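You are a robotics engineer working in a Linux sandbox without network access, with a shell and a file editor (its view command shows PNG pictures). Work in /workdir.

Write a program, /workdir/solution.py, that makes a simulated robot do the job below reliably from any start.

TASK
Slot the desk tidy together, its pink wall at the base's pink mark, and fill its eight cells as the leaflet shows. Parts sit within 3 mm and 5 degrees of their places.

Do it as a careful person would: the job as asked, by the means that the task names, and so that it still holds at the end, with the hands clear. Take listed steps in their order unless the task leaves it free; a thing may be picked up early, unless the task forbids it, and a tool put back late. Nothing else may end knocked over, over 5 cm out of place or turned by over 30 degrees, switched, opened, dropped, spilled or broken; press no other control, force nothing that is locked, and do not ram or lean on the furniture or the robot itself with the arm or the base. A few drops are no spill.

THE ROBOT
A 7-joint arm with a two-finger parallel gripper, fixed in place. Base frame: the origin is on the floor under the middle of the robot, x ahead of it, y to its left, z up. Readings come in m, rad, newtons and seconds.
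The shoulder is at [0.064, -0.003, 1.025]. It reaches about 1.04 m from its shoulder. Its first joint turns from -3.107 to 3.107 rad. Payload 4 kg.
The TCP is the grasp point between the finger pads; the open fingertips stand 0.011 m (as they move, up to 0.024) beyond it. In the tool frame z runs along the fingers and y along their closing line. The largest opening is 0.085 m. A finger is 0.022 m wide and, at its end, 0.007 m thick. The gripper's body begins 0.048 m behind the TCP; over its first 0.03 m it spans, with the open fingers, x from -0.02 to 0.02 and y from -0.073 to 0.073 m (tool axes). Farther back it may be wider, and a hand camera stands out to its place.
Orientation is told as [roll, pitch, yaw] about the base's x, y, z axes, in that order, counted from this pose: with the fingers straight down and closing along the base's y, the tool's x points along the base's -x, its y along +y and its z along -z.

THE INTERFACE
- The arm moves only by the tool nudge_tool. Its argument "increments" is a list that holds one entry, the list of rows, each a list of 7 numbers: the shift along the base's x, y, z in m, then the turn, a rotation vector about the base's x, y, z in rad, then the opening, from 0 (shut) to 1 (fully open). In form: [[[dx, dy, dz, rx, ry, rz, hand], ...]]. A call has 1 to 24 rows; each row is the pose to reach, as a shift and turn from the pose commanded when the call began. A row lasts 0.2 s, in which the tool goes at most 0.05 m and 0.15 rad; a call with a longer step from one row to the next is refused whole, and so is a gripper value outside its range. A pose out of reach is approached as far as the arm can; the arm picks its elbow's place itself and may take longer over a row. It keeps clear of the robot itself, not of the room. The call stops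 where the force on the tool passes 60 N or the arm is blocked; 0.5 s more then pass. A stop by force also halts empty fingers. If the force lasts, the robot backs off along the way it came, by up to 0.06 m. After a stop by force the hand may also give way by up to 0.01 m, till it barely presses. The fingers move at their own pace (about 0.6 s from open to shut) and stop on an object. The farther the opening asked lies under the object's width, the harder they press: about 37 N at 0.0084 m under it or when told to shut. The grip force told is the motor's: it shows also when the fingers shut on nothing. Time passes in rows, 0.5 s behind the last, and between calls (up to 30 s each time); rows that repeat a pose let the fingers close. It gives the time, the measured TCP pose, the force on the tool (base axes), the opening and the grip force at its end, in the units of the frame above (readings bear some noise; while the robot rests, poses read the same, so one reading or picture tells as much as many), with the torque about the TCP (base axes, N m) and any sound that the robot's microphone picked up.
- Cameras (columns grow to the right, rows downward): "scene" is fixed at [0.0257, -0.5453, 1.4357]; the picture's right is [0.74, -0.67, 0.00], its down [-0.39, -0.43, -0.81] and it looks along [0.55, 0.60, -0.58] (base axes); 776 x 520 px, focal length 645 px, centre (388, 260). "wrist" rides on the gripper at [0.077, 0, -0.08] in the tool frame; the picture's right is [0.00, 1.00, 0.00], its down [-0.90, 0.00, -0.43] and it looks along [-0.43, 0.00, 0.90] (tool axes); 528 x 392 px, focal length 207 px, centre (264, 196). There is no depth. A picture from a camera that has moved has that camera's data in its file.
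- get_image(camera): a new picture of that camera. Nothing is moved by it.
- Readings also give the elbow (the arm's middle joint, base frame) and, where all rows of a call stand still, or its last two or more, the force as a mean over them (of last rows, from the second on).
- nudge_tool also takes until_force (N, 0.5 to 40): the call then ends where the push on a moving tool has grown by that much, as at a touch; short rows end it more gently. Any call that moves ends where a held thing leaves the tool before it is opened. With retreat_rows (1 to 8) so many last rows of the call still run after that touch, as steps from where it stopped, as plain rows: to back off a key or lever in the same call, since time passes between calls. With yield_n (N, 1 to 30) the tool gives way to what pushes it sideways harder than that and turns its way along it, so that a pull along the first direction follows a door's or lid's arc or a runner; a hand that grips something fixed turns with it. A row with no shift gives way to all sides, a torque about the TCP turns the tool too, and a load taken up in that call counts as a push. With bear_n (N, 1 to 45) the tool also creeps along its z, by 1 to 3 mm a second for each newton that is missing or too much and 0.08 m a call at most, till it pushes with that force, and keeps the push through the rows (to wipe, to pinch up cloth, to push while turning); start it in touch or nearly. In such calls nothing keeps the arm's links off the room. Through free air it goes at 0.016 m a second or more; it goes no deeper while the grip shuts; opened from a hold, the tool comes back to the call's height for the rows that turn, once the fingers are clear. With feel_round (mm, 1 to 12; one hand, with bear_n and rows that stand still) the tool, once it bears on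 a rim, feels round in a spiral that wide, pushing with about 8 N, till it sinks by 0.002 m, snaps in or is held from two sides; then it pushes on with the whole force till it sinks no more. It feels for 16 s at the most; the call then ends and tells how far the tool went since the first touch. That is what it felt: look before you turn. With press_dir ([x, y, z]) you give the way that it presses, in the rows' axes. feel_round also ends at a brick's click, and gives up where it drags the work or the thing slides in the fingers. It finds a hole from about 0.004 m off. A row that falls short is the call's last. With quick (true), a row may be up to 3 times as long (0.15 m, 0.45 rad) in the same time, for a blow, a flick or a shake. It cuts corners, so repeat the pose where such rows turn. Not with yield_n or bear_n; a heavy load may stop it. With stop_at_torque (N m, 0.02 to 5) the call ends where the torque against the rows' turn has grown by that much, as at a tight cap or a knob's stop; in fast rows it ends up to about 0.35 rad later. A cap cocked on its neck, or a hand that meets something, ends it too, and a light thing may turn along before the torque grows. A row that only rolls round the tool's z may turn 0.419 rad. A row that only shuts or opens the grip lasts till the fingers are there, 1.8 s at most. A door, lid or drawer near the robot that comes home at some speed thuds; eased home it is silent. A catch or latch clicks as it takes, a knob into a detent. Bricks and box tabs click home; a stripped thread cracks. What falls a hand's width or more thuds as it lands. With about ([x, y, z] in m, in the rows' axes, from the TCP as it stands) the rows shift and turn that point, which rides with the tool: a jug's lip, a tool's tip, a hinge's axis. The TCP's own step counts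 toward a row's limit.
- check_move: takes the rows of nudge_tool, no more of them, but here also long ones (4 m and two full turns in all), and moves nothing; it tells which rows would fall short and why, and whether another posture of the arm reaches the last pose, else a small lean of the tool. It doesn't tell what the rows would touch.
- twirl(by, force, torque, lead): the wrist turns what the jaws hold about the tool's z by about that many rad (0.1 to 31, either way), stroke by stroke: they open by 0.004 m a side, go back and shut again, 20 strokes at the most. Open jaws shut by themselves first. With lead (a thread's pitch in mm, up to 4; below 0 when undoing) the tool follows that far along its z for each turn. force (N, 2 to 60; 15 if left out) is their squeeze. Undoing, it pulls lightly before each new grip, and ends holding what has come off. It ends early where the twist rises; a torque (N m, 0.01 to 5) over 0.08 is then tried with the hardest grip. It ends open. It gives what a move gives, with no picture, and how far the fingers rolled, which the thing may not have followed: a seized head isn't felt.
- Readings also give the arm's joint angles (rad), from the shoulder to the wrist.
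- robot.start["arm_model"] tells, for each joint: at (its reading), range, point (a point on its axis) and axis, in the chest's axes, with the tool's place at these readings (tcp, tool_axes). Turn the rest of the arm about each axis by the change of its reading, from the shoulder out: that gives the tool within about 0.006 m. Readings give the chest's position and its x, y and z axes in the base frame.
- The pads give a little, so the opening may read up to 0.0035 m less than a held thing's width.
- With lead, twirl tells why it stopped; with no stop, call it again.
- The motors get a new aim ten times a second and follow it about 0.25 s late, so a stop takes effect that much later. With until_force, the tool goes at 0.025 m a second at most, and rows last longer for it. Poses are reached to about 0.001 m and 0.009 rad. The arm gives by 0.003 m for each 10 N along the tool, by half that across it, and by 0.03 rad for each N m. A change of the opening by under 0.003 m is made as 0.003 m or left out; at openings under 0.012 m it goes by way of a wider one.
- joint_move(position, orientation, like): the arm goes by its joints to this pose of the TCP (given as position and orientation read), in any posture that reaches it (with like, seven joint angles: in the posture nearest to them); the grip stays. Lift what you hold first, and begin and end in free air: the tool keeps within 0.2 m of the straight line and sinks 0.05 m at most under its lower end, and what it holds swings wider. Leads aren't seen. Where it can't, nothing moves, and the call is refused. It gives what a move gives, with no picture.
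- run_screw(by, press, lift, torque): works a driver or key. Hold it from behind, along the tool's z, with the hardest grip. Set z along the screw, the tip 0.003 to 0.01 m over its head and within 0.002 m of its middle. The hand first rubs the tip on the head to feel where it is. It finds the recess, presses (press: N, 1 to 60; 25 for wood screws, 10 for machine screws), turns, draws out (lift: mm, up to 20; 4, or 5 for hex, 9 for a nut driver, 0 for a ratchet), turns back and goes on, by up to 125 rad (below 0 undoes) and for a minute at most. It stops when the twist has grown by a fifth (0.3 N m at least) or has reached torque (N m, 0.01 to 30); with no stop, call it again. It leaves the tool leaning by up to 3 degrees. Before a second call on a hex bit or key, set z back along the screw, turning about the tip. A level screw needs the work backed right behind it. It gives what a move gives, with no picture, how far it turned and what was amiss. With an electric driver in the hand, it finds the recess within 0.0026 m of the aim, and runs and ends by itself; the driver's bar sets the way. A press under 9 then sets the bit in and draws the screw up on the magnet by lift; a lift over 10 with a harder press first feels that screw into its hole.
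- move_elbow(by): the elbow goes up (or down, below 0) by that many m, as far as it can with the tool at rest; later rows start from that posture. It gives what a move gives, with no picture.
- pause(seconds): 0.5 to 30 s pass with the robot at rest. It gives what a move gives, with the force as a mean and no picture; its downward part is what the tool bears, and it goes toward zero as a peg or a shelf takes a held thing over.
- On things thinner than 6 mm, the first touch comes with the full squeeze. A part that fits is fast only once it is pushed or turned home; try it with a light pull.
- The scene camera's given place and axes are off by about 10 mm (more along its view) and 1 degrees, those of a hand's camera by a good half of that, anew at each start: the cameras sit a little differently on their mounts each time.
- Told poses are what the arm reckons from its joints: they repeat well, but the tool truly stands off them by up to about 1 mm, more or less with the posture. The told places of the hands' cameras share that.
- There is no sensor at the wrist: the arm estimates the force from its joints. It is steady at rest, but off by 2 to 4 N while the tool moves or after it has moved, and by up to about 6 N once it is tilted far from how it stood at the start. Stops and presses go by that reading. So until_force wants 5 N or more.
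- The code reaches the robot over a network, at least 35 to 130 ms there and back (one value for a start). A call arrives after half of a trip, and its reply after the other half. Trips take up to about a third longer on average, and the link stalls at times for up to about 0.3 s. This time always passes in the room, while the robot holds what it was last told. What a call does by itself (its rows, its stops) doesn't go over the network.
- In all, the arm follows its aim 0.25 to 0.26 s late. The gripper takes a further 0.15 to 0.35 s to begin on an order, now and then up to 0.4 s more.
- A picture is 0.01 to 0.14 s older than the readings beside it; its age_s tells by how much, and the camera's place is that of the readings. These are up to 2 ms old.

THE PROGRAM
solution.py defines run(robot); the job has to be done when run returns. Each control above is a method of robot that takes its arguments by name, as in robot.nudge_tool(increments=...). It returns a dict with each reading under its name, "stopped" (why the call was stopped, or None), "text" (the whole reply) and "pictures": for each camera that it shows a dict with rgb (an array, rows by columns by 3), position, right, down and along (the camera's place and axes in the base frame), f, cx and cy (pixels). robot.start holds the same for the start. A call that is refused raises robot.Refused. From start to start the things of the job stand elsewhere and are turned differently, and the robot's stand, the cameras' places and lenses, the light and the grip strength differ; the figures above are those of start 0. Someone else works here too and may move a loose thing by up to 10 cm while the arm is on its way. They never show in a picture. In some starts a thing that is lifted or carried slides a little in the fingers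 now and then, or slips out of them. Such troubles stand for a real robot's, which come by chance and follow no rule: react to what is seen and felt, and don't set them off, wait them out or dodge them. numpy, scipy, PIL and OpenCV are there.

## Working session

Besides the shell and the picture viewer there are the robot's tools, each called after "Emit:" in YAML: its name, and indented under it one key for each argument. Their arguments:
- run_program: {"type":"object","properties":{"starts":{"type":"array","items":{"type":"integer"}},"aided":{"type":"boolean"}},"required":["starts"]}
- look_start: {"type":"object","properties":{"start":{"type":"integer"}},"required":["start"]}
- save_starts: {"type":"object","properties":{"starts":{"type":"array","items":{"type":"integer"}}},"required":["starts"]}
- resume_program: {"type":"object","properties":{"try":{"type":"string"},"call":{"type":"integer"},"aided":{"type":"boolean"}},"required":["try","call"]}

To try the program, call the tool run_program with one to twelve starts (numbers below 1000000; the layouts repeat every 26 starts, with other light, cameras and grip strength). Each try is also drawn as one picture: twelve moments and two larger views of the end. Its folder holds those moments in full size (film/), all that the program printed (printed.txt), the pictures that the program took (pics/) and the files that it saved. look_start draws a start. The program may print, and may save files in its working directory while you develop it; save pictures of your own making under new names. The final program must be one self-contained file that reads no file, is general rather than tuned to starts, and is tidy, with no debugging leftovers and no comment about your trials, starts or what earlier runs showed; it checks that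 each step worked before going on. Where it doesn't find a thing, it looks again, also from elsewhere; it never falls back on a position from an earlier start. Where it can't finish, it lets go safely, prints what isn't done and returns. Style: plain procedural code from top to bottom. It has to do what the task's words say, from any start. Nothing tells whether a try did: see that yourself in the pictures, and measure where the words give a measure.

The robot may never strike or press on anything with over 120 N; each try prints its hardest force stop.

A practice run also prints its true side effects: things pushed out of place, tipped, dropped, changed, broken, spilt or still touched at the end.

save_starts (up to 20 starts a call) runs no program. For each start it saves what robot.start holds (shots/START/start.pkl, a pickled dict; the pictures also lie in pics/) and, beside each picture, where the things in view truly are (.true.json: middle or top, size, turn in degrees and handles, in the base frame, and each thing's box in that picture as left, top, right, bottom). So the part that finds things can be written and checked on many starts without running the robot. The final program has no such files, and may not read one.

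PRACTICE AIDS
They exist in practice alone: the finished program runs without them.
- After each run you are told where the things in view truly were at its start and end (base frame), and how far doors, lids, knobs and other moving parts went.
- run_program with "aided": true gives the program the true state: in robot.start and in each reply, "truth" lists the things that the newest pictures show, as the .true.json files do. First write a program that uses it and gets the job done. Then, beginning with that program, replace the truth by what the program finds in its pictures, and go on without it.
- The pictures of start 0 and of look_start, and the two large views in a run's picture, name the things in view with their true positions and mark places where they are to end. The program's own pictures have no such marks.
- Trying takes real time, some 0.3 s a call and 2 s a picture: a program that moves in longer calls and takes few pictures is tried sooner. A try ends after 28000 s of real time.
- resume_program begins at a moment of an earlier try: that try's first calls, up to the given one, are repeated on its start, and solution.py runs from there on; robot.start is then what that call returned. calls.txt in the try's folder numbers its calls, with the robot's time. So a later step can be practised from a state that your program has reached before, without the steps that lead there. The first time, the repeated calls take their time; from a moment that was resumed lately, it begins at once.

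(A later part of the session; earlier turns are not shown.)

```bash
cd /workdir && cat src/d_motion.py src/f_steps.py
```

```text
# ---------------------------------------------------------------- moving

HOME = tool_pose((0.52, 0.1, 1.08), 0)
ELBOW_UP = [0.2, 0.5, 0, 1.3, 0, 1.3, 0]
FINGERS_DOWN = np.diag([-1, 1, -1])


class Setback(Exception):
    """A step didn't work; the message says how."""


def measured(w):
    return pose(w.reply['position'], Rotation.from_euler('xyz', w.reply['orientation']).as_matrix() @ FINGERS_DOWN)


def between(start, end, step):
    """The poses from one to the other, at most a row apart."""
    a, b = to_numbers(start), to_numbers(end)
    count = int(max(np.linalg.norm(b[:3] - a[:3]) / step, np.linalg.norm(b[3:] - a[3:]) / 0.12)) + 1
    return [from_numbers(a + (b - a) * k / count) for k in range(1, count + 1)]


def rows_for(w, poses):
    return [[[*map(float, p[:3, 3] - w.aim[:3, 3]), *map(float, untwist(p @ inverse(w.aim))[3:]),
              float(w.opening / FULL_OPENING)] for p in poses]]


def forget(one):
    one.last_seen, one.pose, one.placed = one.pose, None, False


def check_grip(w):
    if w.held and w.reply['grip_width'] < w.way.grip.width - 0.004:
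        lost, w.held = w.held, None
        lost.pose = measured(w) @ inverse(w.grip)
        forget(lost)
        raise Setback(f'the {lost.name} slipped out of the fingers')


def drive(w, waypoints, touch=None, step=0.035):
    """Goes through the poses in straight lines, until a touch of so many N. Tells whether it got there."""
    poses = [p for a, b in zip([w.aim] + waypoints, waypoints) for p in between(a, b, step)]
    guard = {'until_force': touch} if touch else {}
    for k in range(0, len(poses), 22):
        batch = poses[k:k + 22]
        w.reply = w.robot.nudge_tool(increments=rows_for(w, batch + batch[-1:]), **guard)
        arrived = not w.reply['stopped'] and is_near(batch[-1], measured(w), 0.02, 0.08)
        w.aim = batch[-1] if arrived else measured(w)
        check_grip(w)
        if not arrived:
            return False
    return True


def move(w, waypoints, touch=None):
    """A move through free air. What it misses of the last pose is made up for."""
    arrived = drive(w, waypoints, touch)
    if arrived and not is_near(waypoints[-1], measured(w), 0.0015, 0.015):
        w.aim = measured(w)
        arrived = drive(w, waypoints[-1:], touch)
    if not arrived:
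        raise Setback('the arm stopped short')
    w.aim = w.aim @ twist(0.3 * untwist(inverse(w.aim) @ measured(w)))


def set_opening(w, opening, expected=None):
    """Moves the fingers and waits for them. Tells whether they came to the expected width."""
    w.opening = opening
    for _ in range(3):
        w.reply = w.robot.nudge_tool(increments=rows_for(w, [w.aim] * 2))
        if abs(w.reply['grip_width'] - (expected or opening)) < 0.003:
            return True
    return False


def swing_home(w):
    """Goes by the joints, high above the table, into the posture with the elbow up."""
    w.reply = w.robot.joint_move(position=HOME[:3, 3].tolist(), like=ELBOW_UP,
                                 orientation=Rotation.from_matrix(HOME[:3, :3] @ FINGERS_DOWN).as_euler('xyz').tolist())
    w.aim = measured(w)


def load_of(w):
    """The held thing's corners in the tool's frame."""
    return apply(inverse(w.grip), w.held.corners) if w.held else np.zeros((0, 3))


def upright_path(w, tool, more=0.0):
    """From the pose straight up until the hand and its load are above everything."""
    rise = raised(w, tool, load_of(w))[2, 3] - tool[2, 3] + more
    return [drawn_in(shift(0, 0, z) @ tool) for z in np.linspace(0, rise, int(rise / 0.03) + 2)]


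def travel(w, goal):
    """Goes up, across above everything, and down to the pose."""
    up, down = upright_path(w, w.aim), upright_path(w, goal)[::-1]
    across = [raised(w, p, load_of(w)) for p in between(up[-1], down[0], 0.034)]
    move(w, up[1:] + across + down[1:])


def hover(w, tool):
    """Goes to where the hand and its load are above everything, straight over the pose."""
    travel(w, raised(w, tool, load_of(w)))


def look(w):
    view = make_view(w.robot.get_image(camera='wrist')['pictures']['wrist'], w.reply['grip_width'])
    w.offsets.append(view.told[:3, 3] - w.reply['position'])
    if w.held:
        w.held.pose = tool_of(w, view) @ inverse(w.grip)
    return view


# ---------------------------------------------------------------- handling

MOST_MOVES = 30


def confirm(w, views, one):
    """Checks in a new view that the thing and its neighbours are still in their places."""
    views.append(look(w))
    expected = one.pose
    if refit_loose(w, views, one) < 0.2 or not is_near(expected, one.pose, 0.012, 0.3):
        forget(one)
    moved = notice_moved(w, views[-1:]) if one.pose is not None else [one]
    if moved:
        raise Setback(f'the {moved[0].name} is not where it was')


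def close_on(w, grip):
    """Shuts the fingers. A wall that they tip up needs a lift to lie flat between them."""
    if set_opening(w, 0, grip.width - 0.0005):
        return True
    low = w.aim
    if w.reply['grip_width'] > grip.width:
        drive(w, [drawn_in(shift(0, 0, 0.045) @ low)], touch=20, step=0.005)
        if set_opening(w, 0, grip.width - 0.0005):
            return True
        drive(w, [low], touch=7)
    set_opening(w, grip.opening)
    return False


def approach(w, one, way):
    """Brings the hand just over the thing, looking on the way. Gives the poses from there down to the grip."""
    one.pose, grip, views = way.start, way.grip, []
    closing = (one.pose @ grip.reach)[:3, 1]
    slant = ((0, 0, 1) - closing[2] * closing) / (1 - closing[2] ** 2)
    rise = apply(one.pose, one.corners)[:, 2].max() + 0.012 - lowest(one.pose @ grip.reach, load_of(w))

    def above(height):
        return drawn_in(pose(slant * height) @ one.pose @ grip.reach)

    move(w, upright_path(w, w.aim)[1:])
    w.opening = grip.opening
    hover(w, shift(0, 0, 0.04) @ above(rise))
    confirm(w, views, one)
    move(w, [above(rise)])
    confirm(w, views, one)
    return above(rise), above(rise - 0.004), above(0)


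def pick(w, one, way):
    """Takes the thing."""
    over, *down = approach(w, one, way)
    if not (drive(w, down, touch=9) and close_on(w, way.grip)):
        drive(w, [over])
        forget(one)
        raise Setback(f'the fingers did not get hold of the {one.name}')
    w.held, w.way, w.grip = one, way, way.grip.tool


def release(w, opening):
    one, w.held = w.held, None
    one.pose = measured(w) @ inverse(w.grip)
    set_opening(w, opening)


def height_over(w, place):
    """How far the held thing is above a pose."""
    return (measured(w) @ inverse(w.grip))[2, 3] - place[2, 3]


def check_held(w):
    """Looks how the held thing sits in the fingers, and gives the view."""
    view = look(w)
    if refit_held(w, view) < 0.15:
        raise Setback(f'the {w.held.name} has shifted in the fingers')
    return view


def line_up(w, *goals):
    """Brings the held part over the tidy and to some poses in the base's frame, with a look before each."""
    hover(w, w.base.pose @ goals[0] @ w.grip)
    for goal in goals:
        if refit_tidy(w, [check_held(w)]) < TIDY_SEEN:
            raise Setback('the tidy is not where it was')
        move(w, [drawn_in(w.base.pose @ goal @ w.grip)], touch=9)


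def slot_long_wall(w, seat, wiggle):
    """Leans the wall so that one edge of its tabs finds the slots, draws it home and rights it."""
    slots, from_edge = pose(seat[:3, 3]), pose((3 * MM, 0, 9 * MM), seat[:3, :3])

    def leaning(x, y, z, lean):
        return slots @ shift(x * MM, y * MM, z * MM) @ turn('y', -lean) @ from_edge

    def follow(*stations):
        drive(w, [w.base.pose @ leaning(*s) @ w.grip for s in stations], touch=18, step=0.003)
        return height_over(w, w.base.pose @ seat)

    line_up(w, leaning(0, 0, 35, 16), leaning(0, 0, 8, 16), leaning(0, 0, 4, 16))
    follow((0, 0, -2.3, 16), (-2, 1.2 * wiggle, -2.8, 16), (-4, -1.2 * wiggle, -3.2, 16), (-5.5, 0, -3.6, 16))
    return follow((-4.5, 0, -4.5, 11), (-4, 0, -6, 6)) < 0.007 and follow((-3.5, 0, -8, 2), (-3, 0, -10.5, 0)) < 0.005


def slot_cross_wall(w, seat, wiggle):
    """Lowers the wall in a zigzag until its notches have found the long walls, and on as far as the fingers can."""
    def follow(*stations, **manner):
        drive(w, [w.base.pose @ shift(x * MM, 0, z * MM) @ seat @ w.grip for x, z in stations], **manner)
        return height_over(w, w.base.pose @ seat) / MM

    line_up(w, *(shift(0, 0, z * MM) @ seat for z in (60, 46, 43)))
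    top, sway, short = follow((0, 31), touch=7, step=0.003), 2.5 * wiggle, short_of_seat(w.held, w.grip) / MM
    zigzag = [(x, top - down) for down, x in enumerate((sway, -sway, sway / 2, 0, 0), 1)]
    if follow(*zigzag, step=0.0015) > top - 3:
        return False
    return follow((0, short or -2), touch=10, step=0.004) < short + 4


def fill_cell(w, seat, wiggle):
    """Lowers the item into its cell until it stands."""
    line_up(w, *(shift(0, 0, z * MM) @ seat for z in (70, 66)))
    drive(w, [w.base.pose @ shift(0, 0, -0.003) @ seat @ w.grip], touch=7, step=0.005)
    return height_over(w, w.base.pose @ seat) < 0.008


def review(w, one):
    """Takes the hand away from the part in the tidy and looks how it sits."""
    move(w, upright_path(w, w.aim)[1:])
    set_opening(w, FULL_OPENING)
    crosswise = min(lookouts(w, one.pose[:, 3], ROUND_LOOKS), key=lambda tool: abs(tool[:3, 0] @ w.aim[:3, 0]))
    views = [look(w)] + look_from(w, [crosswise])
    refit_tidy(w, views)
    inspect(w, views, one, 0.75 if one.seatings < 3 else 1)


def put_in(w, one, seat):
    """Brings the held part into its seat and lets go of it there."""
    insert = {'long': slot_long_wall, 'cross': slot_cross_wall}.get(one.kind, fill_cell)
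    if not any(insert(w, seat, wiggle) for wiggle in (1, 1.8, -1.4)):
        raise Setback(f'the {one.name} does not go in')
    release(w, slight_opening(one))
    one.seatings += 1
    review(w, one)


def is_stuck(w, one):
    """Whether it is a cross wall that has found its notches but not gone home."""
    seat = w.base.pose @ one.seat
    rise = one.pose[2, 3] - seat[2, 3]
    return one.kind == 'cross' and rise < 0.03 and is_near(shift(0, 0, rise) @ seat, one.pose, 0.006, 0.15)


def press_home(w, one):
    """Presses a cross wall down with one fingertip on either side of the middle long wall."""
    one.presses += 1
    edge, opening = w.base.pose @ one.seat @ one.top_edge, 0.04
    tool = min((edge @ tool_pose((0, 0, -0.002), spin) @ shift(0, 0, -fingertip(opening)) for spin in (90, -90)),
               key=strain)
    move(w, upright_path(w, w.aim)[1:])
    w.opening = opening
    travel(w, shift(0, 0, 0.04) @ tool)
    drive(w, [tool], touch=10 + 5 * one.presses, step=0.005)
    review(w, one)


def lower(w, goal):
    """Lowers the held thing from above a pose until it touches. Gives how far it stays above that pose."""
    hover(w, goal @ w.grip)
    drive(w, upright_path(w, shift(0, 0, -0.008) @ goal @ w.grip)[::-1], touch=7, step=0.005)
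    return height_over(w, goal)


def set_down(w, one, goal):
    """Sets the held thing down in this pose. A wall that isn't stood upright will come to rest by itself."""
    flops = one.is_wall and tilt(goal[:3, 2]) > 30
    hover(w, goal @ w.grip)
    if not flops:
        check_held(w)
    if lower(w, goal) > 0.012:
        raise Setback(f'something is in the way of the {one.name}')
    release(w, w.way.grip.opening)
    one.pose = goal
    if flops:
        forget(one)


def put_aside(w):
    """Sets the held thing down on a free spot of the mat, however it hangs in the fingers."""
    one, rest = w.held, pose(rotation=w.way.goal[:3, :3])
    one.pose = measured(w) @ inverse(w.grip)
    _, goal = best_station(w, one, mat_places(w, one, rest), w.grip, w.way.grip.opening, obstacles_of(w, one), 0.012)
    if goal is None:
        raise Setback(f'there is no room for the {one.name} on the mat')
    lower(w, goal)
    release(w, w.way.grip.opening)
    forget(one)


# ---------------------------------------------------------------- the job

def misfit(w, one):
    """How far the thing is from its seat, as a share of the 3 mm or 5 degrees allowed, and that seat."""
    seat = max((seat for _, seat in seats_of(w, one)), key=lambda seat: np.trace(seat[:3, :3].T @ one.pose[:3, :3]))
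    miss = untwist(inverse(seat @ pose(one.middle)) @ one.pose @ pose(one.middle))
    angle = np.degrees(np.linalg.norm(miss[3:5] if one.kind == 'tube' else miss[3:]))
    return max(np.linalg.norm(miss[:3] * (1, 1, 0.6)) / 0.003, angle / 5), seat


def inspect(w, views, one, allowed):
    """Measures a part that should be in its seat, and counts it as placed if it is."""
    starts = [one.pose, misfit(w, one)[1]]
    if best_fit(w, views, one, known(w, one), starts, slack_of(3, 3, 3, 3, 3, 3), (8, 5, 3, 2)) < 0.15:
        forget(one)
        raise Setback(f'the {one.name} is not seen in its place')
    share, seat = misfit(w, one)
    one.placed = share < allowed
    if one.placed and one.is_wall:
        one.pose = seat
        for slot in w.base.pieces:
            if slot.colour == 'hole' and abs(slot.corners[:, 0].mean() - one.seat[0, 3]) < 0.01:
                slot.colour = 'wood'


def inspect_all(w, parts):
    """Looks at the tidy from all sides and measures these parts."""
    move(w, upright_path(w, w.aim)[1:])
    set_opening(w, FULL_OPENING)
    views = look_from(w, lookouts(w, w.base.pose[:, 3], ROUND_LOOKS))
    refit_tidy(w, views)
    for one in parts:
        inspect(w, views, one, 1)


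def advance(w, one):
    """Makes one move that brings the part nearer to its seat."""
    one.moves += 1
    lost = [other for other in w.things if other.pose is None and (other is one or other.last_seen is not None)]
    if lost:
        survey(w, lost[0])
        if one.pose is not None and misfit(w, one)[0] < 0.75:
            inspect_all(w, [one])
        return
    if is_stuck(w, one) and one.presses < 3:
        press_home(w, one)
        return
    moved, way = plan_next(w, one)
    if not way:
        if misfit(w, one)[0] < 1.5:
            inspect_all(w, [one])
        if not one.placed:
            forget(one)
            raise Setback(f'there is no room to take the {one.name}')
    elif way.seating:
        seat = inverse(w.base.pose) @ way.goal
        pick(w, one, way)
        put_in(w, one, seat)
    else:
        pick(w, moved, way)
        set_down(w, moved, way.goal)


def recover(w):
    """Gets the hand up and away, looks what has been pushed, and sets down what is held."""
    if drive(w, upright_path(w, w.aim, 0.08)[1:]) or lowest(measured(w), load_of(w)) > ceiling(w) + 0.05:
        swing_home(w)
    if w.base.placed:
        refind_tidy(w, [look(w)])
    if w.held:
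        put_aside(w)


def attempt(w, step, *arguments):
    """Takes a step; after a setback it says what went wrong, and recovers."""
    for _ in range(4):
        try:
            step(w, *arguments)
            return
        except (Setback, w.robot.Refused) as setback:
            print(f'Setback: {setback}.')
            step, arguments = recover, ()


def work(w):
    """Puts the parts in, in their order, until a last look shows them all in place or one of them can't be done."""
    while not w.held:
        if not next_part(w):
            attempt(w, inspect_all, w.things[1:])
        one = next_part(w)
        if not one or one is w.base or one.moves >= MOST_MOVES:
            return
        attempt(w, advance, one)


def run(robot):
    base = make_base()
    w = SimpleNamespace(robot=robot, reply=robot.start, opening=FULL_OPENING, held=None, way=None, grip=None,
                        offset=np.zeros(3), offsets=[], table=TABLE, mat=MAT, scenery=[], ignored=[], reserved=[],
                        base=base, things=[base] + make_parts(), random=np.random.default_rng(0))
    w.aim = measured(w)
    for _ in range(3):
        if not base.placed:
            attempt(w, get_bearings)
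    work(w)
    attempt(w, recover)
    undone = [one.name for one in w.things[1:] if not one.placed]
    print('Not in place: ' + ', '.join(undone) + '.' if undone else 'The desk tidy is put together and filled.')
```

```bash
cd /workdir && cat src/e_find.py
```

```text
# ---------------------------------------------------------------- finding things

# Tool poses to look from: x and y from what is looked at, height, spin, lean and side.
CLOSE_LOOKS = [(-0.04, 0, 0.9, 0, 0, 0), (0, -0.02, 0.9, -80, 0, 0), (-0.03, 0.02, 0.9, -30, -15, 20),
               (-0.04, -0.03, 0.9, 20, 25, -20), (0, 0.02, 0.9, 80, 0, 0)]
ROUND_LOOKS = [(0, -0.04, 0.92, -80, 0, 0), (0.04, 0, 0.92, 0, 0, 0), (-0.14, 0, 0.92, 0, 20, 0),
               (0, 0.04, 0.92, 80, 0, 0)]
WIDE_LOOKS = [(-0.03, 0.22, 1.0, 20, 15, 0), (-0.16, 0.32, 1.02, 10, 0, 0), (-0.15, 0.02, 1.04, 0, 0, 0),
              (-0.16, -0.3, 1.02, -10, 0, 0), (-0.03, -0.38, 1.0, -10, 10, 0), (-0.03, -0.2, 1.0, -10, 10, 0)]
TABLE, MAT, BASE_TOP = 0.74, 0.746, 0.761
TIDY_SEEN = 0.4


def make_parts():
    """All parts in the leaflet's order, each with its seat in the base's frame."""
    parts = []
    for colour, height, x in (('pink', 40, -48), ('yellow', 52, 0), ('teal', 64, 48)):
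        parts.append(make_long_wall(colour, height))
        parts[-1].seat = shift(x * MM, 0, 0) @ turn('z', 90)
    for number, y in enumerate((0, 96, -96, 48, -48)):
        parts.append(make_cross_wall(number + 1))
        parts[-1].seat = shift(0, y * MM, 0)
    items = {one.colour: one for one in make_items()}
    for colour, x, y in (('green', 24, 72), ('orange', 24, 24), ('purple', 24, -24), ('blue', 24, -72),
                         ('black', -24, 24), ('red', -24, 72), ('yellow', -24, -24), ('teal', -24, -72)):
        parts.append(items[colour])
        parts[-1].seat = shift(x * MM, y * MM, 0)
    return parts


def make_scenery(w, middle, depth, length):
    """The mat, a slope that keeps the hand off what stands behind the mat, and the walls' racks."""
    mat = thing('mat', 'mat', 'wood', [block('wood', (-depth / 2, depth / 2), (-length / 2, length / 2), (-6, 0))])
    slope = thing('slope', 'slope', 'wood', [piece('wood', [(depth / 2 + x, y, z) for y in (-900, 900)
                                                            for x, z in ((15, 0), (400, 0), (400, 640))])])
    mat.pose = slope.pose = middle
    scenery = [mat, slope]
    for one in known(w):
        if one.is_wall:
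            ends, height = ((-45, 45), 22) if one.kind == 'long' else ((-31, 41), 16)
            scenery.append(thing('rack', 'rack', 'wood', [block('wood', ends, (-11.5, 11.5), (0, height))]))
            scenery[-1].pose = shift(*one.pose[:2, 3], w.mat) @ turn('z', heading(one.pose[:, 0]))
    return scenery


def lookouts(w, spot, looks):
    """The tool poses for these looks at a spot, as far as the arm gets to them."""
    tools = [raised(w, tool_pose((spot[0] + x, spot[1] + y, height), *angles)) for x, y, height, *angles in looks]
    return [tool for tool in tools if strain(tool) < np.inf]


def look_from(w, tools):
    views = []
    for tool in tools:
        travel(w, tool)
        views.append(look(w))
    return views


def spot_base(w):
    """Looks for the base from high up, from one place after another."""
    for x, y in ((0, 0), (0.06, -0.15), (0.06, 0.15), (-0.1, -0.3), (-0.1, 0.3)):
        views = look_from(w, [shift(x, y, 0) @ HOME])
        w.offset = w.offsets[-1]
        if find_base(w, views, w.base, BASE_TOP) > 0.4:
            w.base.pose = shift(*w.base.pose[:2, 3], BASE_TOP) @ turn('z', heading(w.base.pose[:, 0]))
            return views
    raise Setback('the base was not found')


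def get_bearings(w):
    """Finds the base, learns from it how the camera sits and sees colours, and finds all the parts."""
    swing_home(w)
    w.mount, w.balance = MOUNT, np.ones(3)
    views = spot_base(w)
    balance_colours(w, views, w.base)
    for place in CLOSE_LOOKS:
        views += look_from(w, lookouts(w, w.base.pose[:, 3], [place]))
        calibrate(w, views, w.base, (12, 8, 4, 3, 2))
    balance_colours(w, views, w.base)
    wide = look_from(w, lookouts(w, w.base.pose[:, 3], WIDE_LOOKS))
    w.offset = np.mean(w.offsets, axis=0)
    if calibrate(w, views + wide, w.base, (6, 4, 3, 2, 2)) < 0.4:
        raise Setback('the camera could not be calibrated on the base')
    w.table, w.mat = TABLE + w.base.pose[2, 3] - BASE_TOP, MAT + w.base.pose[2, 3] - BASE_TOP
    w.scenery = make_scenery(w, *find_mat(w, views[:1] + wide))
    locate(w, views[:1] + wide, 0.2, any_pose=False)
    w.scenery = make_scenery(w, *find_mat(w, views[:1] + wide))
    w.base.placed = True


def overlaps(one, others):
    """Whether the thing's core reaches into another thing."""
    core = apply(one.pose, one.middle + np.linspace(0, 0.7, 5)[:, None, None] * (one.corners - one.middle))
    for other in others:
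        heights = apply(inverse(other.pose), core.reshape(-1, 3)) @ other.planes[:, :3].T + other.planes[:, 3]
        if (np.maximum.reduceat(heights, other.firsts, axis=1) < 0).mean(0).sum() > (0.3 if one.is_wall else 0.1):
            return True
    return False


def best_free(w, one, results):
    """The best rated of the poses in which no other thing is in its place: (rating, pose)."""
    best = (0.0, None)
    for rating, one.pose in results:
        if rating > best[0] and not overlaps(one, known(w, one)):
            best = (rating, one.pose)
    one.pose = None
    return best


def locate(w, views, least, any_pose):
    """Searches the views for all things whose place isn't known, and takes what is rated well enough."""
    for _, group in itertools.groupby([o for o in w.things if o.pose is None], lambda o: (o.kind, o.colour)):
        group = list(group)
        starts = guesses(w, views, group[0], known(w), 2 + 2 * len(group))
        results = search(w, views, group[0], known(w), starts + [w.base.pose @ o.seat for o in group if o.moves])
        for one in group:
            rating, place = best_free(w, one, results)
            for enough in (0.55, 0.55) if one.is_wall else (0.4,):
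                if any_pose and rating < enough:
                    hunted = best_free(w, one, hunt(w, views, one, known(w)))
                    rating, place = hunted if hunted[0] > 1.3 * rating else (rating, place)
            one.pose = place if rating > least else None
            if not any_pose and one.pose is None:
                one.last_seen = w.base.pose if place is None else place
        places = sorted((o.pose for o in group if o.pose is not None),
                        key=lambda p: np.linalg.norm(p[:3, 3] - w.base.pose[:3, 3]))
        for one, place in itertools.zip_longest(group, places):
            one.pose = place


def notice_moved(w, views):
    """Forgets the places of the loose things that the views don't show there any more, and gives these things."""
    seen = [(one, *coverage(w, nearest_views(w, views, one, len(views)), one, known(w, one)))
            for one in known(w) if not one.placed and one.doubts < 3]
    moved = [one for one, share, pixels in seen if pixels > 300 and share < 0.25]
    for one in moved:
        one.doubts += 1
        forget(one)
    return moved


def survey(w, one):
    """Looks for a lost thing: round about where it was, then all over the table, never twice from the same places."""
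    move(w, upright_path(w, w.aim)[1:])
    set_opening(w, FULL_OPENING)
    aside, views = w.random.uniform(-0.025, 0.025, 4), []
    for centre, looks, least in ((one.last_seen, ROUND_LOOKS, 0.35), (w.base.pose, WIDE_LOOKS, 0.2)):
        if centre is not None and one.pose is None:
            views += look_from(w, lookouts(w, centre[:, 3] + aside, looks))
            refit_tidy(w, views)
            notice_moved(w, views)
            locate(w, views, least, any_pose=True)
    one.last_seen = None


def move_tidy(w, place):
    """Takes the base, with all that is on it, to be at this pose."""
    motion = place @ inverse(w.base.pose)
    for one in w.things:
        if one.placed:
            one.pose = motion @ one.pose


def refit_tidy(w, views, spans=(8, 5, 3, 2)):
    """Follows the base and the parts on it, which may have been pushed a little. Gives the share of borders found."""
    frame = [one for one in w.things if one.placed and one.kind not in ('box', 'tube')]
    copies = [SimpleNamespace(**vars(one)) for one in frame]
    share = fit(w, views, copies, known(w, *frame), slack_of(3, 3, 0.1, yaw=1.5), spans, w.base.pose)
    if share > TIDY_SEEN:
        move_tidy(w, copies[0].pose)
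    return share


def refind_tidy(w, views):
    """Follows the base and the parts on it however far they have been pushed, by the long walls if there are any."""
    before, walls = w.base.pose, [one for one in w.things if one.placed and one.kind == 'long']
    marks = [apply(one.seat, one.corners) for one in walls] or [p.corners for p in w.base.pieces[1:]]
    evidence = layer(w, views, [one.colour for one in walls] or ('hole', 'pink'), before[2, 3] + 0.03 * bool(walls))
    yaws, tried = heading(before[:, 0]) + np.arange(-45, 46, 3), []
    for guess in [before] + propose(evidence, marks, shift(0, 0, before[2, 3]), yaws, 4, 0.004):
        move_tidy(w, guess)
        tried.append((refit_tidy(w, views, (12, 8, 5, 3, 2, 2)), w.base.pose))
    share, place = max(tried, key=lambda t: t[0])
    move_tidy(w, place if share > TIDY_SEEN else before)


def refit_held_item(w, view):
    """Finds how the item sits in the fingers. It is taken to have slid only as far as that fits the picture better."""
    one, tool, best = w.held, tool_of(w, view), (0.0, 0.0, None)
    for favour, slack, slides in (
            (1.5, slack_of(0.5, 0.3, 0.5, 0.3, 0.3, 0.5), [(0, 0, 0)]),
            (1.3, slack_of(0.7, 0.3, 3, 0.3, 0.4, 0.6), [(0, 0, 0), (0, 5, 0), (0, 10, 0)]),
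            (1.0, slack_of(3, 0.3, 3, 0.3, 4, 0.6), [(0, 0, 0), (6, 0, 0), (-6, 0, 0), (0, 4, 7), (0, 4, -7)])):
        starts = [tool @ shift(x * MM, 0, z * MM) @ turn('y', pivot) @ inverse(w.grip) for x, z, pivot in slides]
        rating = best_fit(w, [view], one, known(w, one), starts, slack, (10, 6, 4, 3, 2), tool)
        best = max((favour * rating, rating, one.pose), best, key=lambda b: b[0])
    _, rating, one.pose = best
    return rating


def refit_held_wall(w, view):
    """Finds how the wall sits in the fingers. It is seen edge on, with a step in brightness at each crease."""
    one, eye, pinch, hand = w.held, camera_of(w, view)[:3, 3], w.grip[:3, 3], make_hand(0.012)
    hand.pose, rays = tool_of(w, view), apply(one.pose, one.creases) - eye
    creases = one.creases[cast([one, hand], eye, unit(rays))[0] > np.linalg.norm(rays, axis=1) - 0.001]
    steps = np.linalg.norm(cv2.Sobel(cv2.blur(np.log(shade(w, view, 'rgb') + 40), (5, 1)), -1, 0, 1, ksize=1), axis=2)
    steps = (steps / (cv2.dilate(steps, np.ones((5, 1))) + 0.05)) ** 2
    along, down, pivot = np.mgrid[-3.5:3.6:0.25, -2:10:1 / 3, -7:7.1:0.25].reshape(3, -1)
    turns = Rotation.from_rotvec(np.outer(np.radians(pivot), (0, 1, 0))).as_matrix()
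    slides = np.column_stack([along, 0 * along, -down]) * MM
    spots = (creases - pinch) @ turns.transpose(0, 2, 1) + pinch + slides[:, None]
    evidence = sample(steps, project(w, view, apply(one.pose, spots)))
    doubt = np.minimum((along / 0.8) ** 2 + (down / 0.6) ** 2 + (pivot / 0.25) ** 2,
                       13 + (along / 1.2) ** 2 + ((down - 4.5) / 2) ** 2 + (pivot / 3) ** 2)
    best = (12 * evidence.sum(1) - doubt).argmax()
    one.pose = one.pose @ pose(slides[best]) @ about(pinch, turn('y', pivot[best]))
    return evidence[best].sum() / max(len(creases), 1)


def refit_held(w, view):
    """Brings the grip up to date. Gives a rating."""
    rating = refit_held_wall(w, view) if w.held.is_wall else refit_held_item(w, view)
    if rating > 0.15:
        w.grip = inverse(w.held.pose) @ tool_of(w, view)
    return rating


def refit_loose(w, views, one):
    """Finds exactly where a thing rests whose place is roughly known. Gives a rating by the last view."""
    tried = []
    for one.pose in [one.pose, one.pose @ turn('z', 180)][:2 if one.kind == 'cross' else 1]:
        tried.append((settle(w, views, one, known(w, one), (10, 6, 4, 3, 2)), one.pose))
    best = max(tried, key=lambda t: t[0])[1]
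    return best_fit(w, views[-1:], one, known(w, one), [best], slack_of(0.3, 0.3, 0.3, 0.1, 0.1, 0.3), (2,))
```

```bash
cd /workdir && cat src/b_vision.py
```

```text
# ---------------------------------------------------------------- pictures

MOUNT = shift(0.077, 0, -0.08) @ turn('y', -25.5) @ turn('z', 90)
WOOD = np.array([150., 119., 80.])
# colour: (hue, its tolerance, least saturation)
HUES = {'red': (1, 9, 0.55), 'orange': (22, 6.5, 0.68), 'wood': (33, 6, 0.35), 'yellow': (48, 10, 0.62),
        'green': (118, 26, 0.35), 'teal': (175, 22, 0.35), 'blue': (224, 18, 0.4), 'purple': (278, 22, 0.35),
        'pink': (336, 15, 0.3)}


def ramp(values, low, high):
    return np.clip((values - low) / (high - low), 0, 1)


def make_view(picture, opening):
    """A wrist picture with the tool pose that it was taken from."""
    axes = Rotation.from_matrix(np.column_stack([picture[k] for k in ('right', 'down', 'along')])).as_matrix()
    return SimpleNamespace(rgb=picture['rgb'], f=picture['f'], centre=np.array([picture['cx'], picture['cy']]) - 0.5,
                           told=pose(picture['position'], axes) @ inverse(MOUNT), opening=opening, maps={})


def tool_of(w, view):
    return pose(-w.offset) @ view.told


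def camera_of(w, view):
    return tool_of(w, view) @ w.mount


def to_pixels(view, local):
    """Pixels for points in the camera's frame."""
    return local[..., :2] / np.maximum(local[..., 2:], 1e-3) * view.f + view.centre


def project(w, view, points):
    return to_pixels(view, apply(inverse(camera_of(w, view)), points))


def rays_of(view, camera, pixels):
    return unit(np.column_stack([(pixels - view.centre) / view.f, np.ones(len(pixels))])) @ camera[:3, :3].T


def sample(image, pixels):
    return map_coordinates(image, [pixels[..., 1], pixels[..., 0]], order=1, mode='constant')


def silhouette(w, view, things):
    """A mask, a little too large, of where the things show."""
    mask = np.zeros(view.rgb.shape[:2], np.float32)
    for one in things:
        to_camera = inverse(camera_of(w, view)) @ one.pose
        for part in one.pieces:
            local = apply(to_camera, part.corners)
            if local[:, 2].min() > 0.002:
                cv2.fillConvexPoly(mask, cv2.convexHull(np.round(to_pixels(view, local)).astype(np.int32)), 1)
    return cv2.dilate(mask, np.ones((7, 7), np.uint8))


def shade(w, view, colour):
    """How much each pixel is of a colour, from 0 to 1; 'free' is what the hand doesn't hide."""
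    if colour in view.maps:
        return view.maps[colour]
    if colour == 'free':
        hand = make_hand(view.opening)
        hand.pose = tool_of(w, view)
        result = 1 - silhouette(w, view, [hand])
        result[int(view.centre[1] + 0.78 * view.f):] = 0
    elif colour == 'rgb':
        result = view.rgb * w.balance
    elif colour == 'hsv':
        result = cv2.cvtColor(cv2.GaussianBlur(shade(w, view, 'rgb'), (0, 0), 0.6) / 255, cv2.COLOR_RGB2HSV)
    else:
        hue, saturation, value = np.moveaxis(shade(w, view, 'hsv'), 2, 0)
        if colour == 'hole':
            around = cv2.morphologyEx(value, cv2.MORPH_CLOSE, np.ones((27, 27), np.uint8))
            result = ramp(1 - value / (around + 0.01), 0.15, 0.55)
        elif colour == 'white':
            result = ramp(saturation, 0.38, 0.18) * ramp(value, 0.2, 0.35)
        elif colour == 'black':
            result = ramp(saturation, 0.65, 0.5) * ramp(value + 0.28 * saturation, 0.36, 0.28)
        else:
            middle, tolerance, least = HUES[colour]
            off = np.abs((hue - middle + 180) % 360 - 180)
            result = (ramp(off, 1.4 * tolerance, 0.8 * tolerance) * ramp(saturation, least - 0.1, least + 0.05)
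                      * ramp(value, 0.06, 0.12))
    view.maps[colour] = result.astype(np.float32)
    return view.maps[colour]


# ---------------------------------------------------------------- fitting models to pictures

def outline(w, view, group, others):
    """Points on the borders of the group's pieces that should show in the view.

    Gives the points, their pixels, the outward directions in the picture, and the colours inside and outside.
    """
    camera = camera_of(w, view)
    points, ahead, colours = [], [], []
    for one in group:
        to_camera = inverse(camera) @ one.pose
        for part in one.pieces:
            local = apply(to_camera, part.corners)
            if part.colour == 'wood' or local[:, 2].min() < 0.01:
                continue
            pixels = to_pixels(view, local)
            ring = cv2.convexHull(pixels.astype(np.float32), returnPoints=False).ravel()
            lengths = np.linalg.norm(pixels[np.roll(ring, -1)] - pixels[ring], axis=1)
            marks = np.r_[0, np.cumsum(lengths)]
            along = np.linspace(0, marks[-1], int(np.clip(marks[-1] / 3, 8, 120)), endpoint=False) + 0.5
            edge = np.clip(np.searchsorted(marks, along) - 1, 0, len(ring) - 1)
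            a, b = part.corners[ring[edge]], part.corners[np.roll(ring, -1)[edge]]
            spot = a + (b - a) * np.clip((along - marks[edge]) / (lengths[edge] + 1e-9), 0, 1)[:, None]
            points.append(apply(one.pose, spot))
            ahead.append(apply(one.pose, spot + unit(b - a) * 1e-4))
            colours += [part.colour] * len(spot)
    if not points:
        return np.zeros((0, 3)), np.zeros((0, 2)), np.zeros((0, 2)), np.zeros((0, 2), object)
    points, colours = np.vstack(points), np.array(colours, object)
    pixels = project(w, view, points)
    normals = unit(project(w, view, np.vstack(ahead)) - pixels) @ np.array([[0, -1], [1, 0]])
    free = shade(w, view, 'free')
    keep = np.flatnonzero(np.minimum(sample(free, pixels + 3 * normals), sample(free, pixels - 3 * normals)) > 0.99)
    points, pixels, normals, colours = points[keep], pixels[keep], normals[keep], colours[keep]
    scene, origin = group + others, camera[:3, 3]
    depth, inside = cast(scene, origin, rays_of(view, camera, pixels - 0.3 * normals))
    beyond, outside = cast(scene, origin, rays_of(view, camera, pixels + 2 * normals))
    reach = np.linalg.norm(points - origin, axis=1)
    keep = (inside == colours) & (outside != colours) & (depth > reach - 0.006) & (beyond > reach - 0.012)
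    return points[keep], pixels[keep], normals[keep], np.column_stack([inside, outside])[keep]


def find_edges(w, view, pixels, normals, colours, span):
    """Looks across each border for the step from its colour to another. Gives the offsets and the steps' sizes."""
    steps = np.arange(-span - 3, span + 3.01, 0.5)
    track = pixels[:, None] + steps[None, :, None] * normals[:, None]
    rgb = shade(w, view, 'rgb')
    profile = np.stack([sample(rgb[..., k], track) for k in range(3)], -1)
    slope = np.linalg.norm(profile[:, 5:-3] - profile[:, 3:-5], axis=2)
    match, white = np.zeros(track.shape[:2]), colours[:, 0] == 'white'
    for colour in set(colours[:, 0]):
        match[colours[:, 0] == colour] = sample(shade(w, view, colour), track[colours[:, 0] == colour])
    drop = match[:, :-8] - match[:, 8:]
    drop[white] = np.maximum(drop, 0.5 * ramp(slope, 10, 20) * np.minimum(match[:, :-8], match[:, 8:]))[white]
    for colour in set(colours[white, 1]) - {'', 'wood'}:
        banded = white & (colours[:, 1] == colour)
        beyond = sample(shade(w, view, colour), track[banded])
        drop[banded] = beyond[:, 8:] - beyond[:, :-8]
    free = sample(shade(w, view, 'free'), track) > 0.99
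    drop, steps = np.clip(drop, 0, 1) * free[:, :-8] * free[:, 8:], steps[4:-4]
    merit = np.minimum(slope, 25 + 0.1 * slope) * drop * np.exp(-0.5 * (steps / (span + 1)) ** 2)
    rows, best = np.arange(len(pixels)), merit.argmax(1)
    close = np.abs(steps[None] - steps[best][:, None]) <= 1.0
    best = (slope * close).argmax(1)
    close = np.abs(steps[None] - steps[best][:, None]) <= 1.5
    weight = np.clip(slope - 0.6 * slope[rows, best][:, None], 0, None) * close + 1e-9
    return (weight * steps).sum(1) / weight.sum(1), drop[rows, best] * ramp(slope[rows, best], 4, 10)


def edge_equations(w, view, group, others, span):
    """Per border point: the point, how its pixel moves outwards as it moves, the offset found and its weight."""
    points, pixels, normals, colours = outline(w, view, group, others)
    if not len(points):
        return points, points, np.zeros(0), np.zeros(0)
    offsets, sizes = find_edges(w, view, pixels, normals, colours, span)
    camera = camera_of(w, view)
    local = apply(inverse(camera), points)
    inwards = -(normals * local[:, :2]).sum(1) / local[:, 2]
    gradient = np.column_stack([normals, inwards]) * (view.f / local[:, 2:]) @ camera[:3, :3].T
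    return points, gradient, offsets, ramp(sizes, 0.2, 0.5)


def motion_rows(frame, points, gradient):
    """How the pixels move with a twist of the points in this frame."""
    local, along = apply(inverse(frame), points), gradient @ frame[:3, :3]
    return np.hstack([along, np.cross(local, along)])


def solve(rows, offsets, weights, drift, slack, scale):
    """Robust least squares step. The unknowns have drifted from where they are expected within their slack."""
    step = np.zeros(len(slack))
    for width in (4 * scale, 2 * scale, scale, scale, scale):
        robust = weights / (1 + ((rows @ step - offsets) / width) ** 2)
        scaled = rows * slack
        step = slack * np.linalg.solve(scaled.T @ (scaled * robust[:, None]) + np.eye(len(slack)),
                                       scaled.T @ (robust * offsets) - drift / slack)
    return step


def slack_of(x=0.0, y=0.0, z=0.0, roll=0.0, pitch=0.0, yaw=0.0):
    """How far a fit may expect to move, in mm and degrees."""
    return np.r_[np.array([x, y, z]) * MM, np.radians([roll, pitch, yaw])] + 1e-7


def fit(w, views, group, others, slack, spans=(6, 4, 3, 2), frame=None):
    """Moves the group as one body onto the edges in the views. Gives the share of its borders that is found.

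    In that share the few borders that alone tell of some way of moving count for more.
    """
    frame = pose(apply(group[0].pose, group[0].middle)) if frame is None else frame
    starts, total = [one.pose for one in group], np.eye(4)
    for span in spans:
        parts = [edge_equations(w, view, group, others, span) for view in views]
        points, gradient, offsets, weights = (np.concatenate(p) for p in zip(*parts))
        if weights.sum() < 8:
            return 0.0
        rows = motion_rows(frame @ total, points, gradient)
        step = solve(rows, offsets, 0.2 * weights, untwist(total), slack, 0.25 * span)
        total = total @ twist(step)
        for one, start in zip(group, starts):
            one.pose = frame @ total @ inverse(frame) @ start
    leverage = (rows @ inverse(rows.T @ rows + np.diag(slack_of(1, 1, 1, 1, 1, 1) ** -2)) * rows).sum(1)
    found = weights * (np.abs(rows @ step - offsets) < 1.0)
    return np.average(found, weights=leverage) * len(found) / (len(found) + 15)


def calibrate(w, views, base, spans):
    """Fits the camera's place on the hand together with the base's pose. Gives the share of borders found."""
    frame, first, total, found = base.pose, w.mount, np.zeros(12), 0.0
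    slack = np.r_[slack_of(30, 30, 10, yaw=10), slack_of(10, 10, 10, 1.5, 1.5, 1.5)]
    for span in spans:
        parts = []
        for view in views:
            points, gradient, offsets, weights = edge_equations(w, view, [base], [], span)
            parts.append((np.hstack([motion_rows(base.pose, points, gradient),
                                     -motion_rows(camera_of(w, view), points, gradient)]), offsets, weights))
        rows, offsets, weights = (np.concatenate(p) for p in zip(*parts))
        step = solve(rows, offsets, weights, total, slack, 0.25 * span)
        total += step
        base.pose, w.mount = frame @ twist(total[:6]), first @ twist(total[6:])
        found = (weights * (np.abs(rows @ step - offsets) < 1.0)).sum() / (len(weights) + 15)
    for view in views:
        view.maps.pop('free', None)
    return found


def balance_colours(w, views, base):
    """Sets the colour gains so that the base's bare top looks as wood does under white light."""
    spots = apply(base.pose, np.array(list(itertools.product((-0.024, 0, 0.024), (-0.04, -0.02, 0, 0.02, 0.04), [0]))))
    seen = []
    for view in views:
        pixels = project(w, view, spots)
        pixels = pixels[sample(shade(w, view, 'free'), pixels) > 0.99]
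        seen.append(np.column_stack([sample(view.rgb[..., k].astype(float), pixels) for k in range(3)]))
        view.maps.clear()
    w.balance = WOOD / np.median(np.vstack(seen), axis=0)


# ---------------------------------------------------------------- searching the table

CELL = 2 * MM
GRID = np.stack(np.meshgrid(np.arange(0.15, 0.95, CELL), np.arange(-0.65, 0.85, CELL), indexing='ij'), -1)


def cells_of(points):
    """The column and row of the table's grid under each point."""
    return np.round((points[:, 1::-1] - GRID[0, 0, ::-1]) / CELL).astype(np.int32)


def layer(w, views, colours, height, known=()):
    """A map of the table at one height: how well the views agree on these colours. Steep views count most."""
    spots = np.dstack([GRID, np.full(GRID.shape[:2], height)]).astype(np.float32)
    total, count = np.zeros((2,) + GRID.shape[:2], np.float32)
    for view in views:
        camera = camera_of(w, view).astype(np.float32)
        rays = spots - camera[:3, 3]
        pixels = to_pixels(view, rays @ camera[:3, :3]).astype(np.float32)
        free = shade(w, view, 'free') * (1 - silhouette(w, view, known))
        weight = cv2.remap(free, pixels, None, cv2.INTER_LINEAR) * (rays[..., 2] ** 2 / (rays ** 2).sum(2)) ** 4
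        total += weight * cv2.remap(sum(shade(w, view, c) for c in colours), pixels, None, cv2.INTER_LINEAR)
        count += weight
    return total / np.maximum(count, 0.003)


def stamp(corners_list, placing, size):
    """The top view of some pieces as a small picture in the table's grid."""
    picture = np.zeros((size * 4, size * 4), np.uint8)
    for corners in corners_list:
        spots = apply(placing, corners)[:, 1::-1] / CELL * 4 + size * 2 - 0.5
        cv2.fillConvexPoly(picture, cv2.convexHull(np.round(spots).astype(np.int32)), 255)
    return cv2.resize(picture, (size, size), interpolation=cv2.INTER_AREA).astype(np.float32) / 255


def propose(evidence, corners_list, rest, yaws, count, gap):
    """The likeliest poses at which a footprint, resting so, fills the evidence and has none from a gap around it."""
    cells = int(gap / CELL)
    reach = max(np.linalg.norm(apply(rest, c)[:, :2], axis=1).max() for c in corners_list)
    size = 2 * (int(reach / CELL) + cells) + 11
    best, best_yaw = np.full(evidence.shape, -1.0, np.float32), np.zeros(evidence.shape)
    for yaw in yaws:
        inside = stamp(corners_list, turn('z', yaw) @ rest, size)
        grown = cv2.dilate(inside, cv2.getStructuringElement(cv2.MORPH_ELLIPSE, (2 * cells + 1,) * 2))
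        around = cv2.dilate(grown, np.ones((7, 7))) - grown
        score = cv2.filter2D(evidence, -1, inside / inside.sum() - around / around.sum())
        best_yaw[score > best] = yaw
        best = np.maximum(best, score)
    found = []
    while len(found) < count and best.max() > 0.12:
        at = np.unravel_index(best.argmax(), best.shape)
        found.append(shift(*GRID[at], 0) @ turn('z', best_yaw[at]) @ rest)
        cv2.fillConvexPoly(best, cv2.convexHull(cells_of(apply(found[-1], np.vstack(corners_list)))), -1)
        cv2.circle(best, (int(at[1]), int(at[0])), 12, -1, -1)
    return found


def find_base(w, views, base, height):
    """Finds the bare base by its six slots and its mark."""
    evidence = layer(w, views, ('hole', 'pink'), height)
    marks, tried = [p.corners for p in base.pieces[1:]], []
    for guess in propose(evidence, marks, shift(0, 0, height), range(0, 360, 3), 4, 0.002):
        base.pose = guess
        tried.append((fit(w, views, [base], [], slack_of(20, 20, 15, 1, 1, 10)), base.pose))
    found, base.pose = max(tried, key=lambda t: t[0], default=(0, None))
    return found


def beyond_mat(w, points):
    """How far the points are outside the mat's edges, seen from above."""
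    mat = w.scenery[0]
    return (np.abs(points[..., :2] - mat.pose[:2, 3]) - mat.corners.max(0)[:2]).max(-1)


def guesses(w, views, one, others, count):
    """Poses in which the thing might stand or lie on the table."""
    corners, floor = [p.corners for p in one.pieces], w.table + 3 * MM
    known = [other for other in others if other.kind != 'base']
    near_mat = (beyond_mat(w, GRID) < (0.01 if one.colour == 'white' else 0.25)).astype(np.float32)

    def evidence(height, widest):
        seen = layer(w, views, [one.colour], height, known)
        return near_mat * cv2.morphologyEx(seen, cv2.MORPH_TOPHAT, np.ones((int(widest / CELL) | 1,) * 2))

    if one.is_wall:
        foot = w.mat - one.corners[:, 2].min()
        seen = evidence(foot + (one.top - 4 * MM if one.kind == 'long' else 0.034), 0.04)
        found = propose(seen, corners, shift(0, 0, foot), range(0, 180, 3), count, 0.006)
        return found + [p @ turn('z', 180) for p in found if one.kind == 'cross']
    seen = np.minimum(evidence(floor + 0.012, 0.08), evidence(floor + one.body - 0.008, 0.08))
    standing = propose(seen, corners, shift(0, 0, floor), range(0, 90, 15) if one.kind == 'box' else [0], count, 0.01)
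    lying = propose(evidence(floor + 0.7 * one.width, 0.08), corners,
                    shift(-one.top / 2, 0, floor + one.width / 2) @ turn('y', 90), range(0, 180, 10), count, 0.01)
    return standing + lying + [p @ shift(0, 0, one.top) @ turn('x', 180) for p in lying]


def coverage(w, views, one, others):
    """How much of the thing's visible surface has its colour, and how many pixels that is judged by.

    The colour tells little where the same is behind the thing, as the table is for white. A long wall looks much
    the same all along, so its colour counts against it where it shows beyond its ends.
    """
    region = one
    if one.kind == 'long':
        region = thing('', '', one.colour, [block(one.colour, (-150, 150), (-3, 3), (0, one.top / MM))])
        region.pose = one.pose
    total = count = telling = 0.0
    for view in views:
        pixels, camera = project(w, view, apply(one.pose, region.corners)), camera_of(w, view)
        low, high = np.maximum(pixels.min(0), 0), np.minimum(pixels.max(0), view.rgb.shape[1::-1])
        if (high - low).min() < 1:
            continue
        step, eye = max(1.5, np.sqrt(np.prod(high - low) / 2500)), camera[:3, 3]
        pixels = np.stack(np.meshgrid(*(np.arange(a, b, step) for a, b in zip(low, high))), -1).reshape(-1, 2)
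        pixels = pixels[sample(shade(w, view, 'free'), pixels) > 0.99]
        pixels = pixels[cast([region], eye, rays_of(view, camera, pixels))[1] == one.colour]
        rays, seen = rays_of(view, camera, pixels), sample(shade(w, view, one.colour), pixels)
        depth, backdrop = cast(others, eye, rays)
        backdrop[np.isinf(depth) & (beyond_mat(w, eye + rays * (w.mat - eye[2]) / rays[:, 2:]) > -0.004)] = 'white'
        shows, vague = cast([one], eye, rays)[0] < depth, backdrop == one.colour
        total += step ** 2 * (seen * np.where(vague, 0.075, 1))[shows].sum()
        count += step ** 2 * (np.where(vague, 0.15, 1)[shows].sum() + (region is not one) * seen[~shows & ~vague].sum())
        telling += step ** 2 * (shows & ~vague).sum()
    return total / (count + 1), telling


def best_fit(w, views, one, others, starts, slack, spans, frame=None):
    """Fits the thing from each of some poses and leaves it at the best. Gives its rating."""
    tried = []
    for one.pose in starts:
        share = fit(w, views, [one], others, slack, spans, frame)
        tried.append((share * coverage(w, views, one, others)[0], one.pose))
    rating, one.pose = max(tried, key=lambda t: t[0])
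    return rating


def squared(one):
    """The nearest pose in which the thing stands upright or lies level."""
    up = one.pose[2, :3]
    wanted = np.eye(3)[np.abs(up).argmax()] * np.sign(up[np.abs(up).argmax()])
    if one.kind == 'tube' and abs(up[2]) < 0.7:
        wanted = unit(up * (1, 1, 0))
    return one.pose @ about(one.middle, twist(np.r_[0, 0, 0, np.cross(wanted, up)]))


def settle(w, views, one, others, spans=(8, 5, 3, 2)):
    """Fits a thing at rest and rates the result. It is taken to lean only if that fits better."""
    given, square = one.pose, squared(one)
    slack = slack_of(6, 6, 1, 0.5, 0.5, 5) if one.is_wall else slack_of(8, 8, 3, 0.2, 0.2, 12)
    rating = best_fit(w, views, one, others, [square], slack, spans)
    if one.is_wall and rating > 0.05:
        starts = [one.pose @ shift(x * MM, 0, 0) for x in (0, -12, 12, -24, 24, -44, 44)]
        rating = best_fit(w, views, one, others, starts, slack, spans[1:])
    elif 0.1 < rating < 0.45:
        starts = [shift(x * MM, y * MM, 0) @ one.pose for x, y in ((0, 0), (6, 0), (-6, 0), (0, 6), (0, -6))]
        rating = best_fit(w, views, one, others, starts + [square], slack, (4, 3, 2))
    level_pose = one.pose
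    beyond = beyond_mat(w, apply(one.pose, np.vstack([one.middle, one.corners])))
    doubtful = rating < (0.55 if one.is_wall else 0.2) or (beyond[0] > -0.003 and beyond.min() < 0)
    if (doubtful and rating > 0.05) or tilt(square[:3, :3] @ given[2, :3]) > 2:
        pitched = [level_pose @ shift(0, 0, 0.006) @ turn('y', a) for a in (-5, 5) if one.is_wall and rating > 0.2]
        leaning = best_fit(w, views, one, others, [given, level_pose] + pitched, slack_of(5, 5, 3, 6, 6, 5), spans[1:])
        rating, one.pose = (leaning, one.pose) if leaning > 1.2 * rating else (rating, level_pose)
    return rating


def nearest_views(w, views, one, count):
    """The views that show the thing from nearest by."""
    corners, middle = apply(one.pose, one.corners), apply(one.pose, one.middle)
    showing = [v for v in views if sample(shade(w, v, 'free'), project(w, v, corners)).mean() > 0.3]
    return sorted(showing, key=lambda v: np.linalg.norm(camera_of(w, v)[:3, 3] - middle))[:count]


def search(w, views, one, others, starts):
    """The poses in which the thing may rest near these, each with its rating."""
    results = []
    for one.pose in starts:
        near = nearest_views(w, views, one, 3)
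        if near:
            results.append((settle(w, near, one, others), one.pose))
    one.pose = None
    return results


def colour_gauge(w, views, colour, others):
    """A function that tells for points in space how well the views agree that something of this colour is there."""
    solids, maps = others + [one for one in w.scenery if one.kind != 'slope'], []
    for view in views:
        camera, seen = camera_of(w, view), cv2.GaussianBlur(shade(w, view, colour), (0, 0), 1)[::2, ::2]
        pixels = 2.0 * np.indices(seen.shape)[::-1].reshape(2, -1).T
        depth, colours = cast(solids, camera[:3, 3], rays_of(view, camera, pixels))
        colours[np.isinf(depth)] = 'white'
        useless = (colours == colour).reshape(seen.shape) | (shade(w, view, 'free')[::2, ::2] < 1)
        depth = np.where(cv2.dilate(useless.astype(np.uint8), np.ones((3, 3))), -1, depth.reshape(seen.shape))
        maps.append((view, inverse(camera).astype(np.float32), np.pad(seen, 1), np.pad(depth, 1, constant_values=-1)))

    def gauge(points):
        total, count, points = 0.2, 0.7, points.astype(np.float32)
        for view, to_camera, seen, depth in maps:
            local = apply(to_camera, points)
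            column, row = np.clip(to_pixels(view, local) / 2 + 1.5, 0, np.array(seen.shape[::-1]) - 1).astype(int).T
            shows = np.linalg.norm(local, axis=1) < depth[row, column] + 0.002
            total, count = total + shows * seen[row, column], count + shows
        return total / count * (points[:, 2] > w.table)

    return gauge


def rim_of(one, margin):
    """Points all round a wall, in its plane and a little outside its outline."""
    flat = one.corners[:, ::2] + margin * np.sign(one.corners - one.middle)[:, ::2]
    ring = flat[ConvexHull(flat).vertices]
    ring = np.vstack([np.linspace(a, b, int(np.linalg.norm(b - a) / 0.02 + 0.7), endpoint=False)
                      for a, b in zip(ring, np.roll(ring, 1, axis=0))])
    return np.insert(ring, 1, 0, axis=1)


def hunt(w, views, one, others):
    """Like search, but for any pose at all: many trial poses grope their way into the thing's colour."""
    gauge, random = colour_gauge(w, views, one.colour, others), w.random
    points = np.vstack([0.85 * p.corners + 0.15 * p.corners.mean(0) for p in one.pieces if p.colour == one.colour])
    points = points[np.unique(np.round(points / 0.012), axis=0, return_index=True)[1]] - one.middle

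    weights = np.full(len(points), 1 / len(points))
    if one.is_wall:
        rim = rim_of(one, 0.005) - one.middle
        points, weights = np.vstack([points, rim]), np.r_[weights, np.full(len(rim), -0.7 / len(rim))]

    def rate(middles, turns):
        spots = middles[:, None] + points @ turns.as_matrix().transpose(0, 2, 1)
        return gauge(spots.reshape(-1, 3)).reshape(len(middles), -1) @ weights

    spots = GRID[::3, ::3][(np.abs(GRID[::3, ::3] - w.base.pose[:2, 3]) < (0.28, 0.55)).all(2)]
    spots = np.vstack([np.column_stack([spots, np.full(len(spots), w.mat + z)]) for z in np.arange(0.004, 0.14, 0.01)])
    chances = gauge(spots).astype(float) ** 12
    middles = spots[random.choice(len(spots), 6000, p=chances / chances.sum())]
    turns = Rotation.from_quat(random.normal(size=(len(middles), 4)))
    rates = rate(middles, turns)
    for keep, stride in zip(np.geomspace(600, 60, 90).astype(int), np.geomspace(0.015, 0.0015, 90)):
        best = np.argsort(-rates)[:keep]
        middles, turns, rates = middles[best], turns[best], rates[best]
        steps = random.normal(size=(keep, 6)) * random.uniform(0, stride, (keep, 6))
        moved, turned = middles + steps[:, :3], turns * Rotation.from_rotvec(steps[:, 3:] / 0.03)
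        better = rate(moved, turned) > rates
        middles[better] = moved[better]
        turns = Rotation.from_quat(np.where(better[:, None], turned.as_quat(), turns.as_quat()))
        rates = rate(middles, turns)
    results, tried = [], []
    for k in np.argsort(-rates):
        one.pose = pose(middles[k], turns[k].as_matrix()) @ pose(-one.middle)
        extent = np.r_[middles[k], np.ptp(apply(one.pose, one.corners), axis=0)]
        near = nearest_views(w, views, one, 4)
        if near and len(tried) < 4 and all(np.abs(extent - other).max() > 0.008 for other in tried):
            tried.append(extent)
            flips = [one.pose @ about(one.middle, turn(axis, angle)) for axis, angle in
                     [('x', 0), ('x', 180), ('y', 180), ('z', 180)][:4 if one.kind == 'cross' else 2]]
            best_fit(w, near, one, others, flips, slack_of(6, 6, 6, 10, 10, 10), (10, 6, 4, 3, 2))
            results.append((settle(w, near, one, others), one.pose))
    one.pose = None
    return results


def find_mat(w, views):
    """The middle of the mat that the base lies on, and its depth and length in mm."""
    wood = layer(w, views, ['wood'], w.mat, [one for one in w.things if one.pose is not None and one.kind != 'base'])
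    patches = cv2.morphologyEx((wood > 0.5).astype(np.uint8), cv2.MORPH_OPEN, np.ones((9, 9)))
    labels = cv2.connectedComponents(patches)[1]
    under_base = tuple(np.round((w.base.pose[:2, 3] - GRID[0, 0]) / CELL).astype(int))
    spots = GRID[labels == labels[under_base]]
    low, high = spots.min(0), spots.max(0)
    return shift(*(low + high) / 2, w.mat), *(high - low) / MM
```

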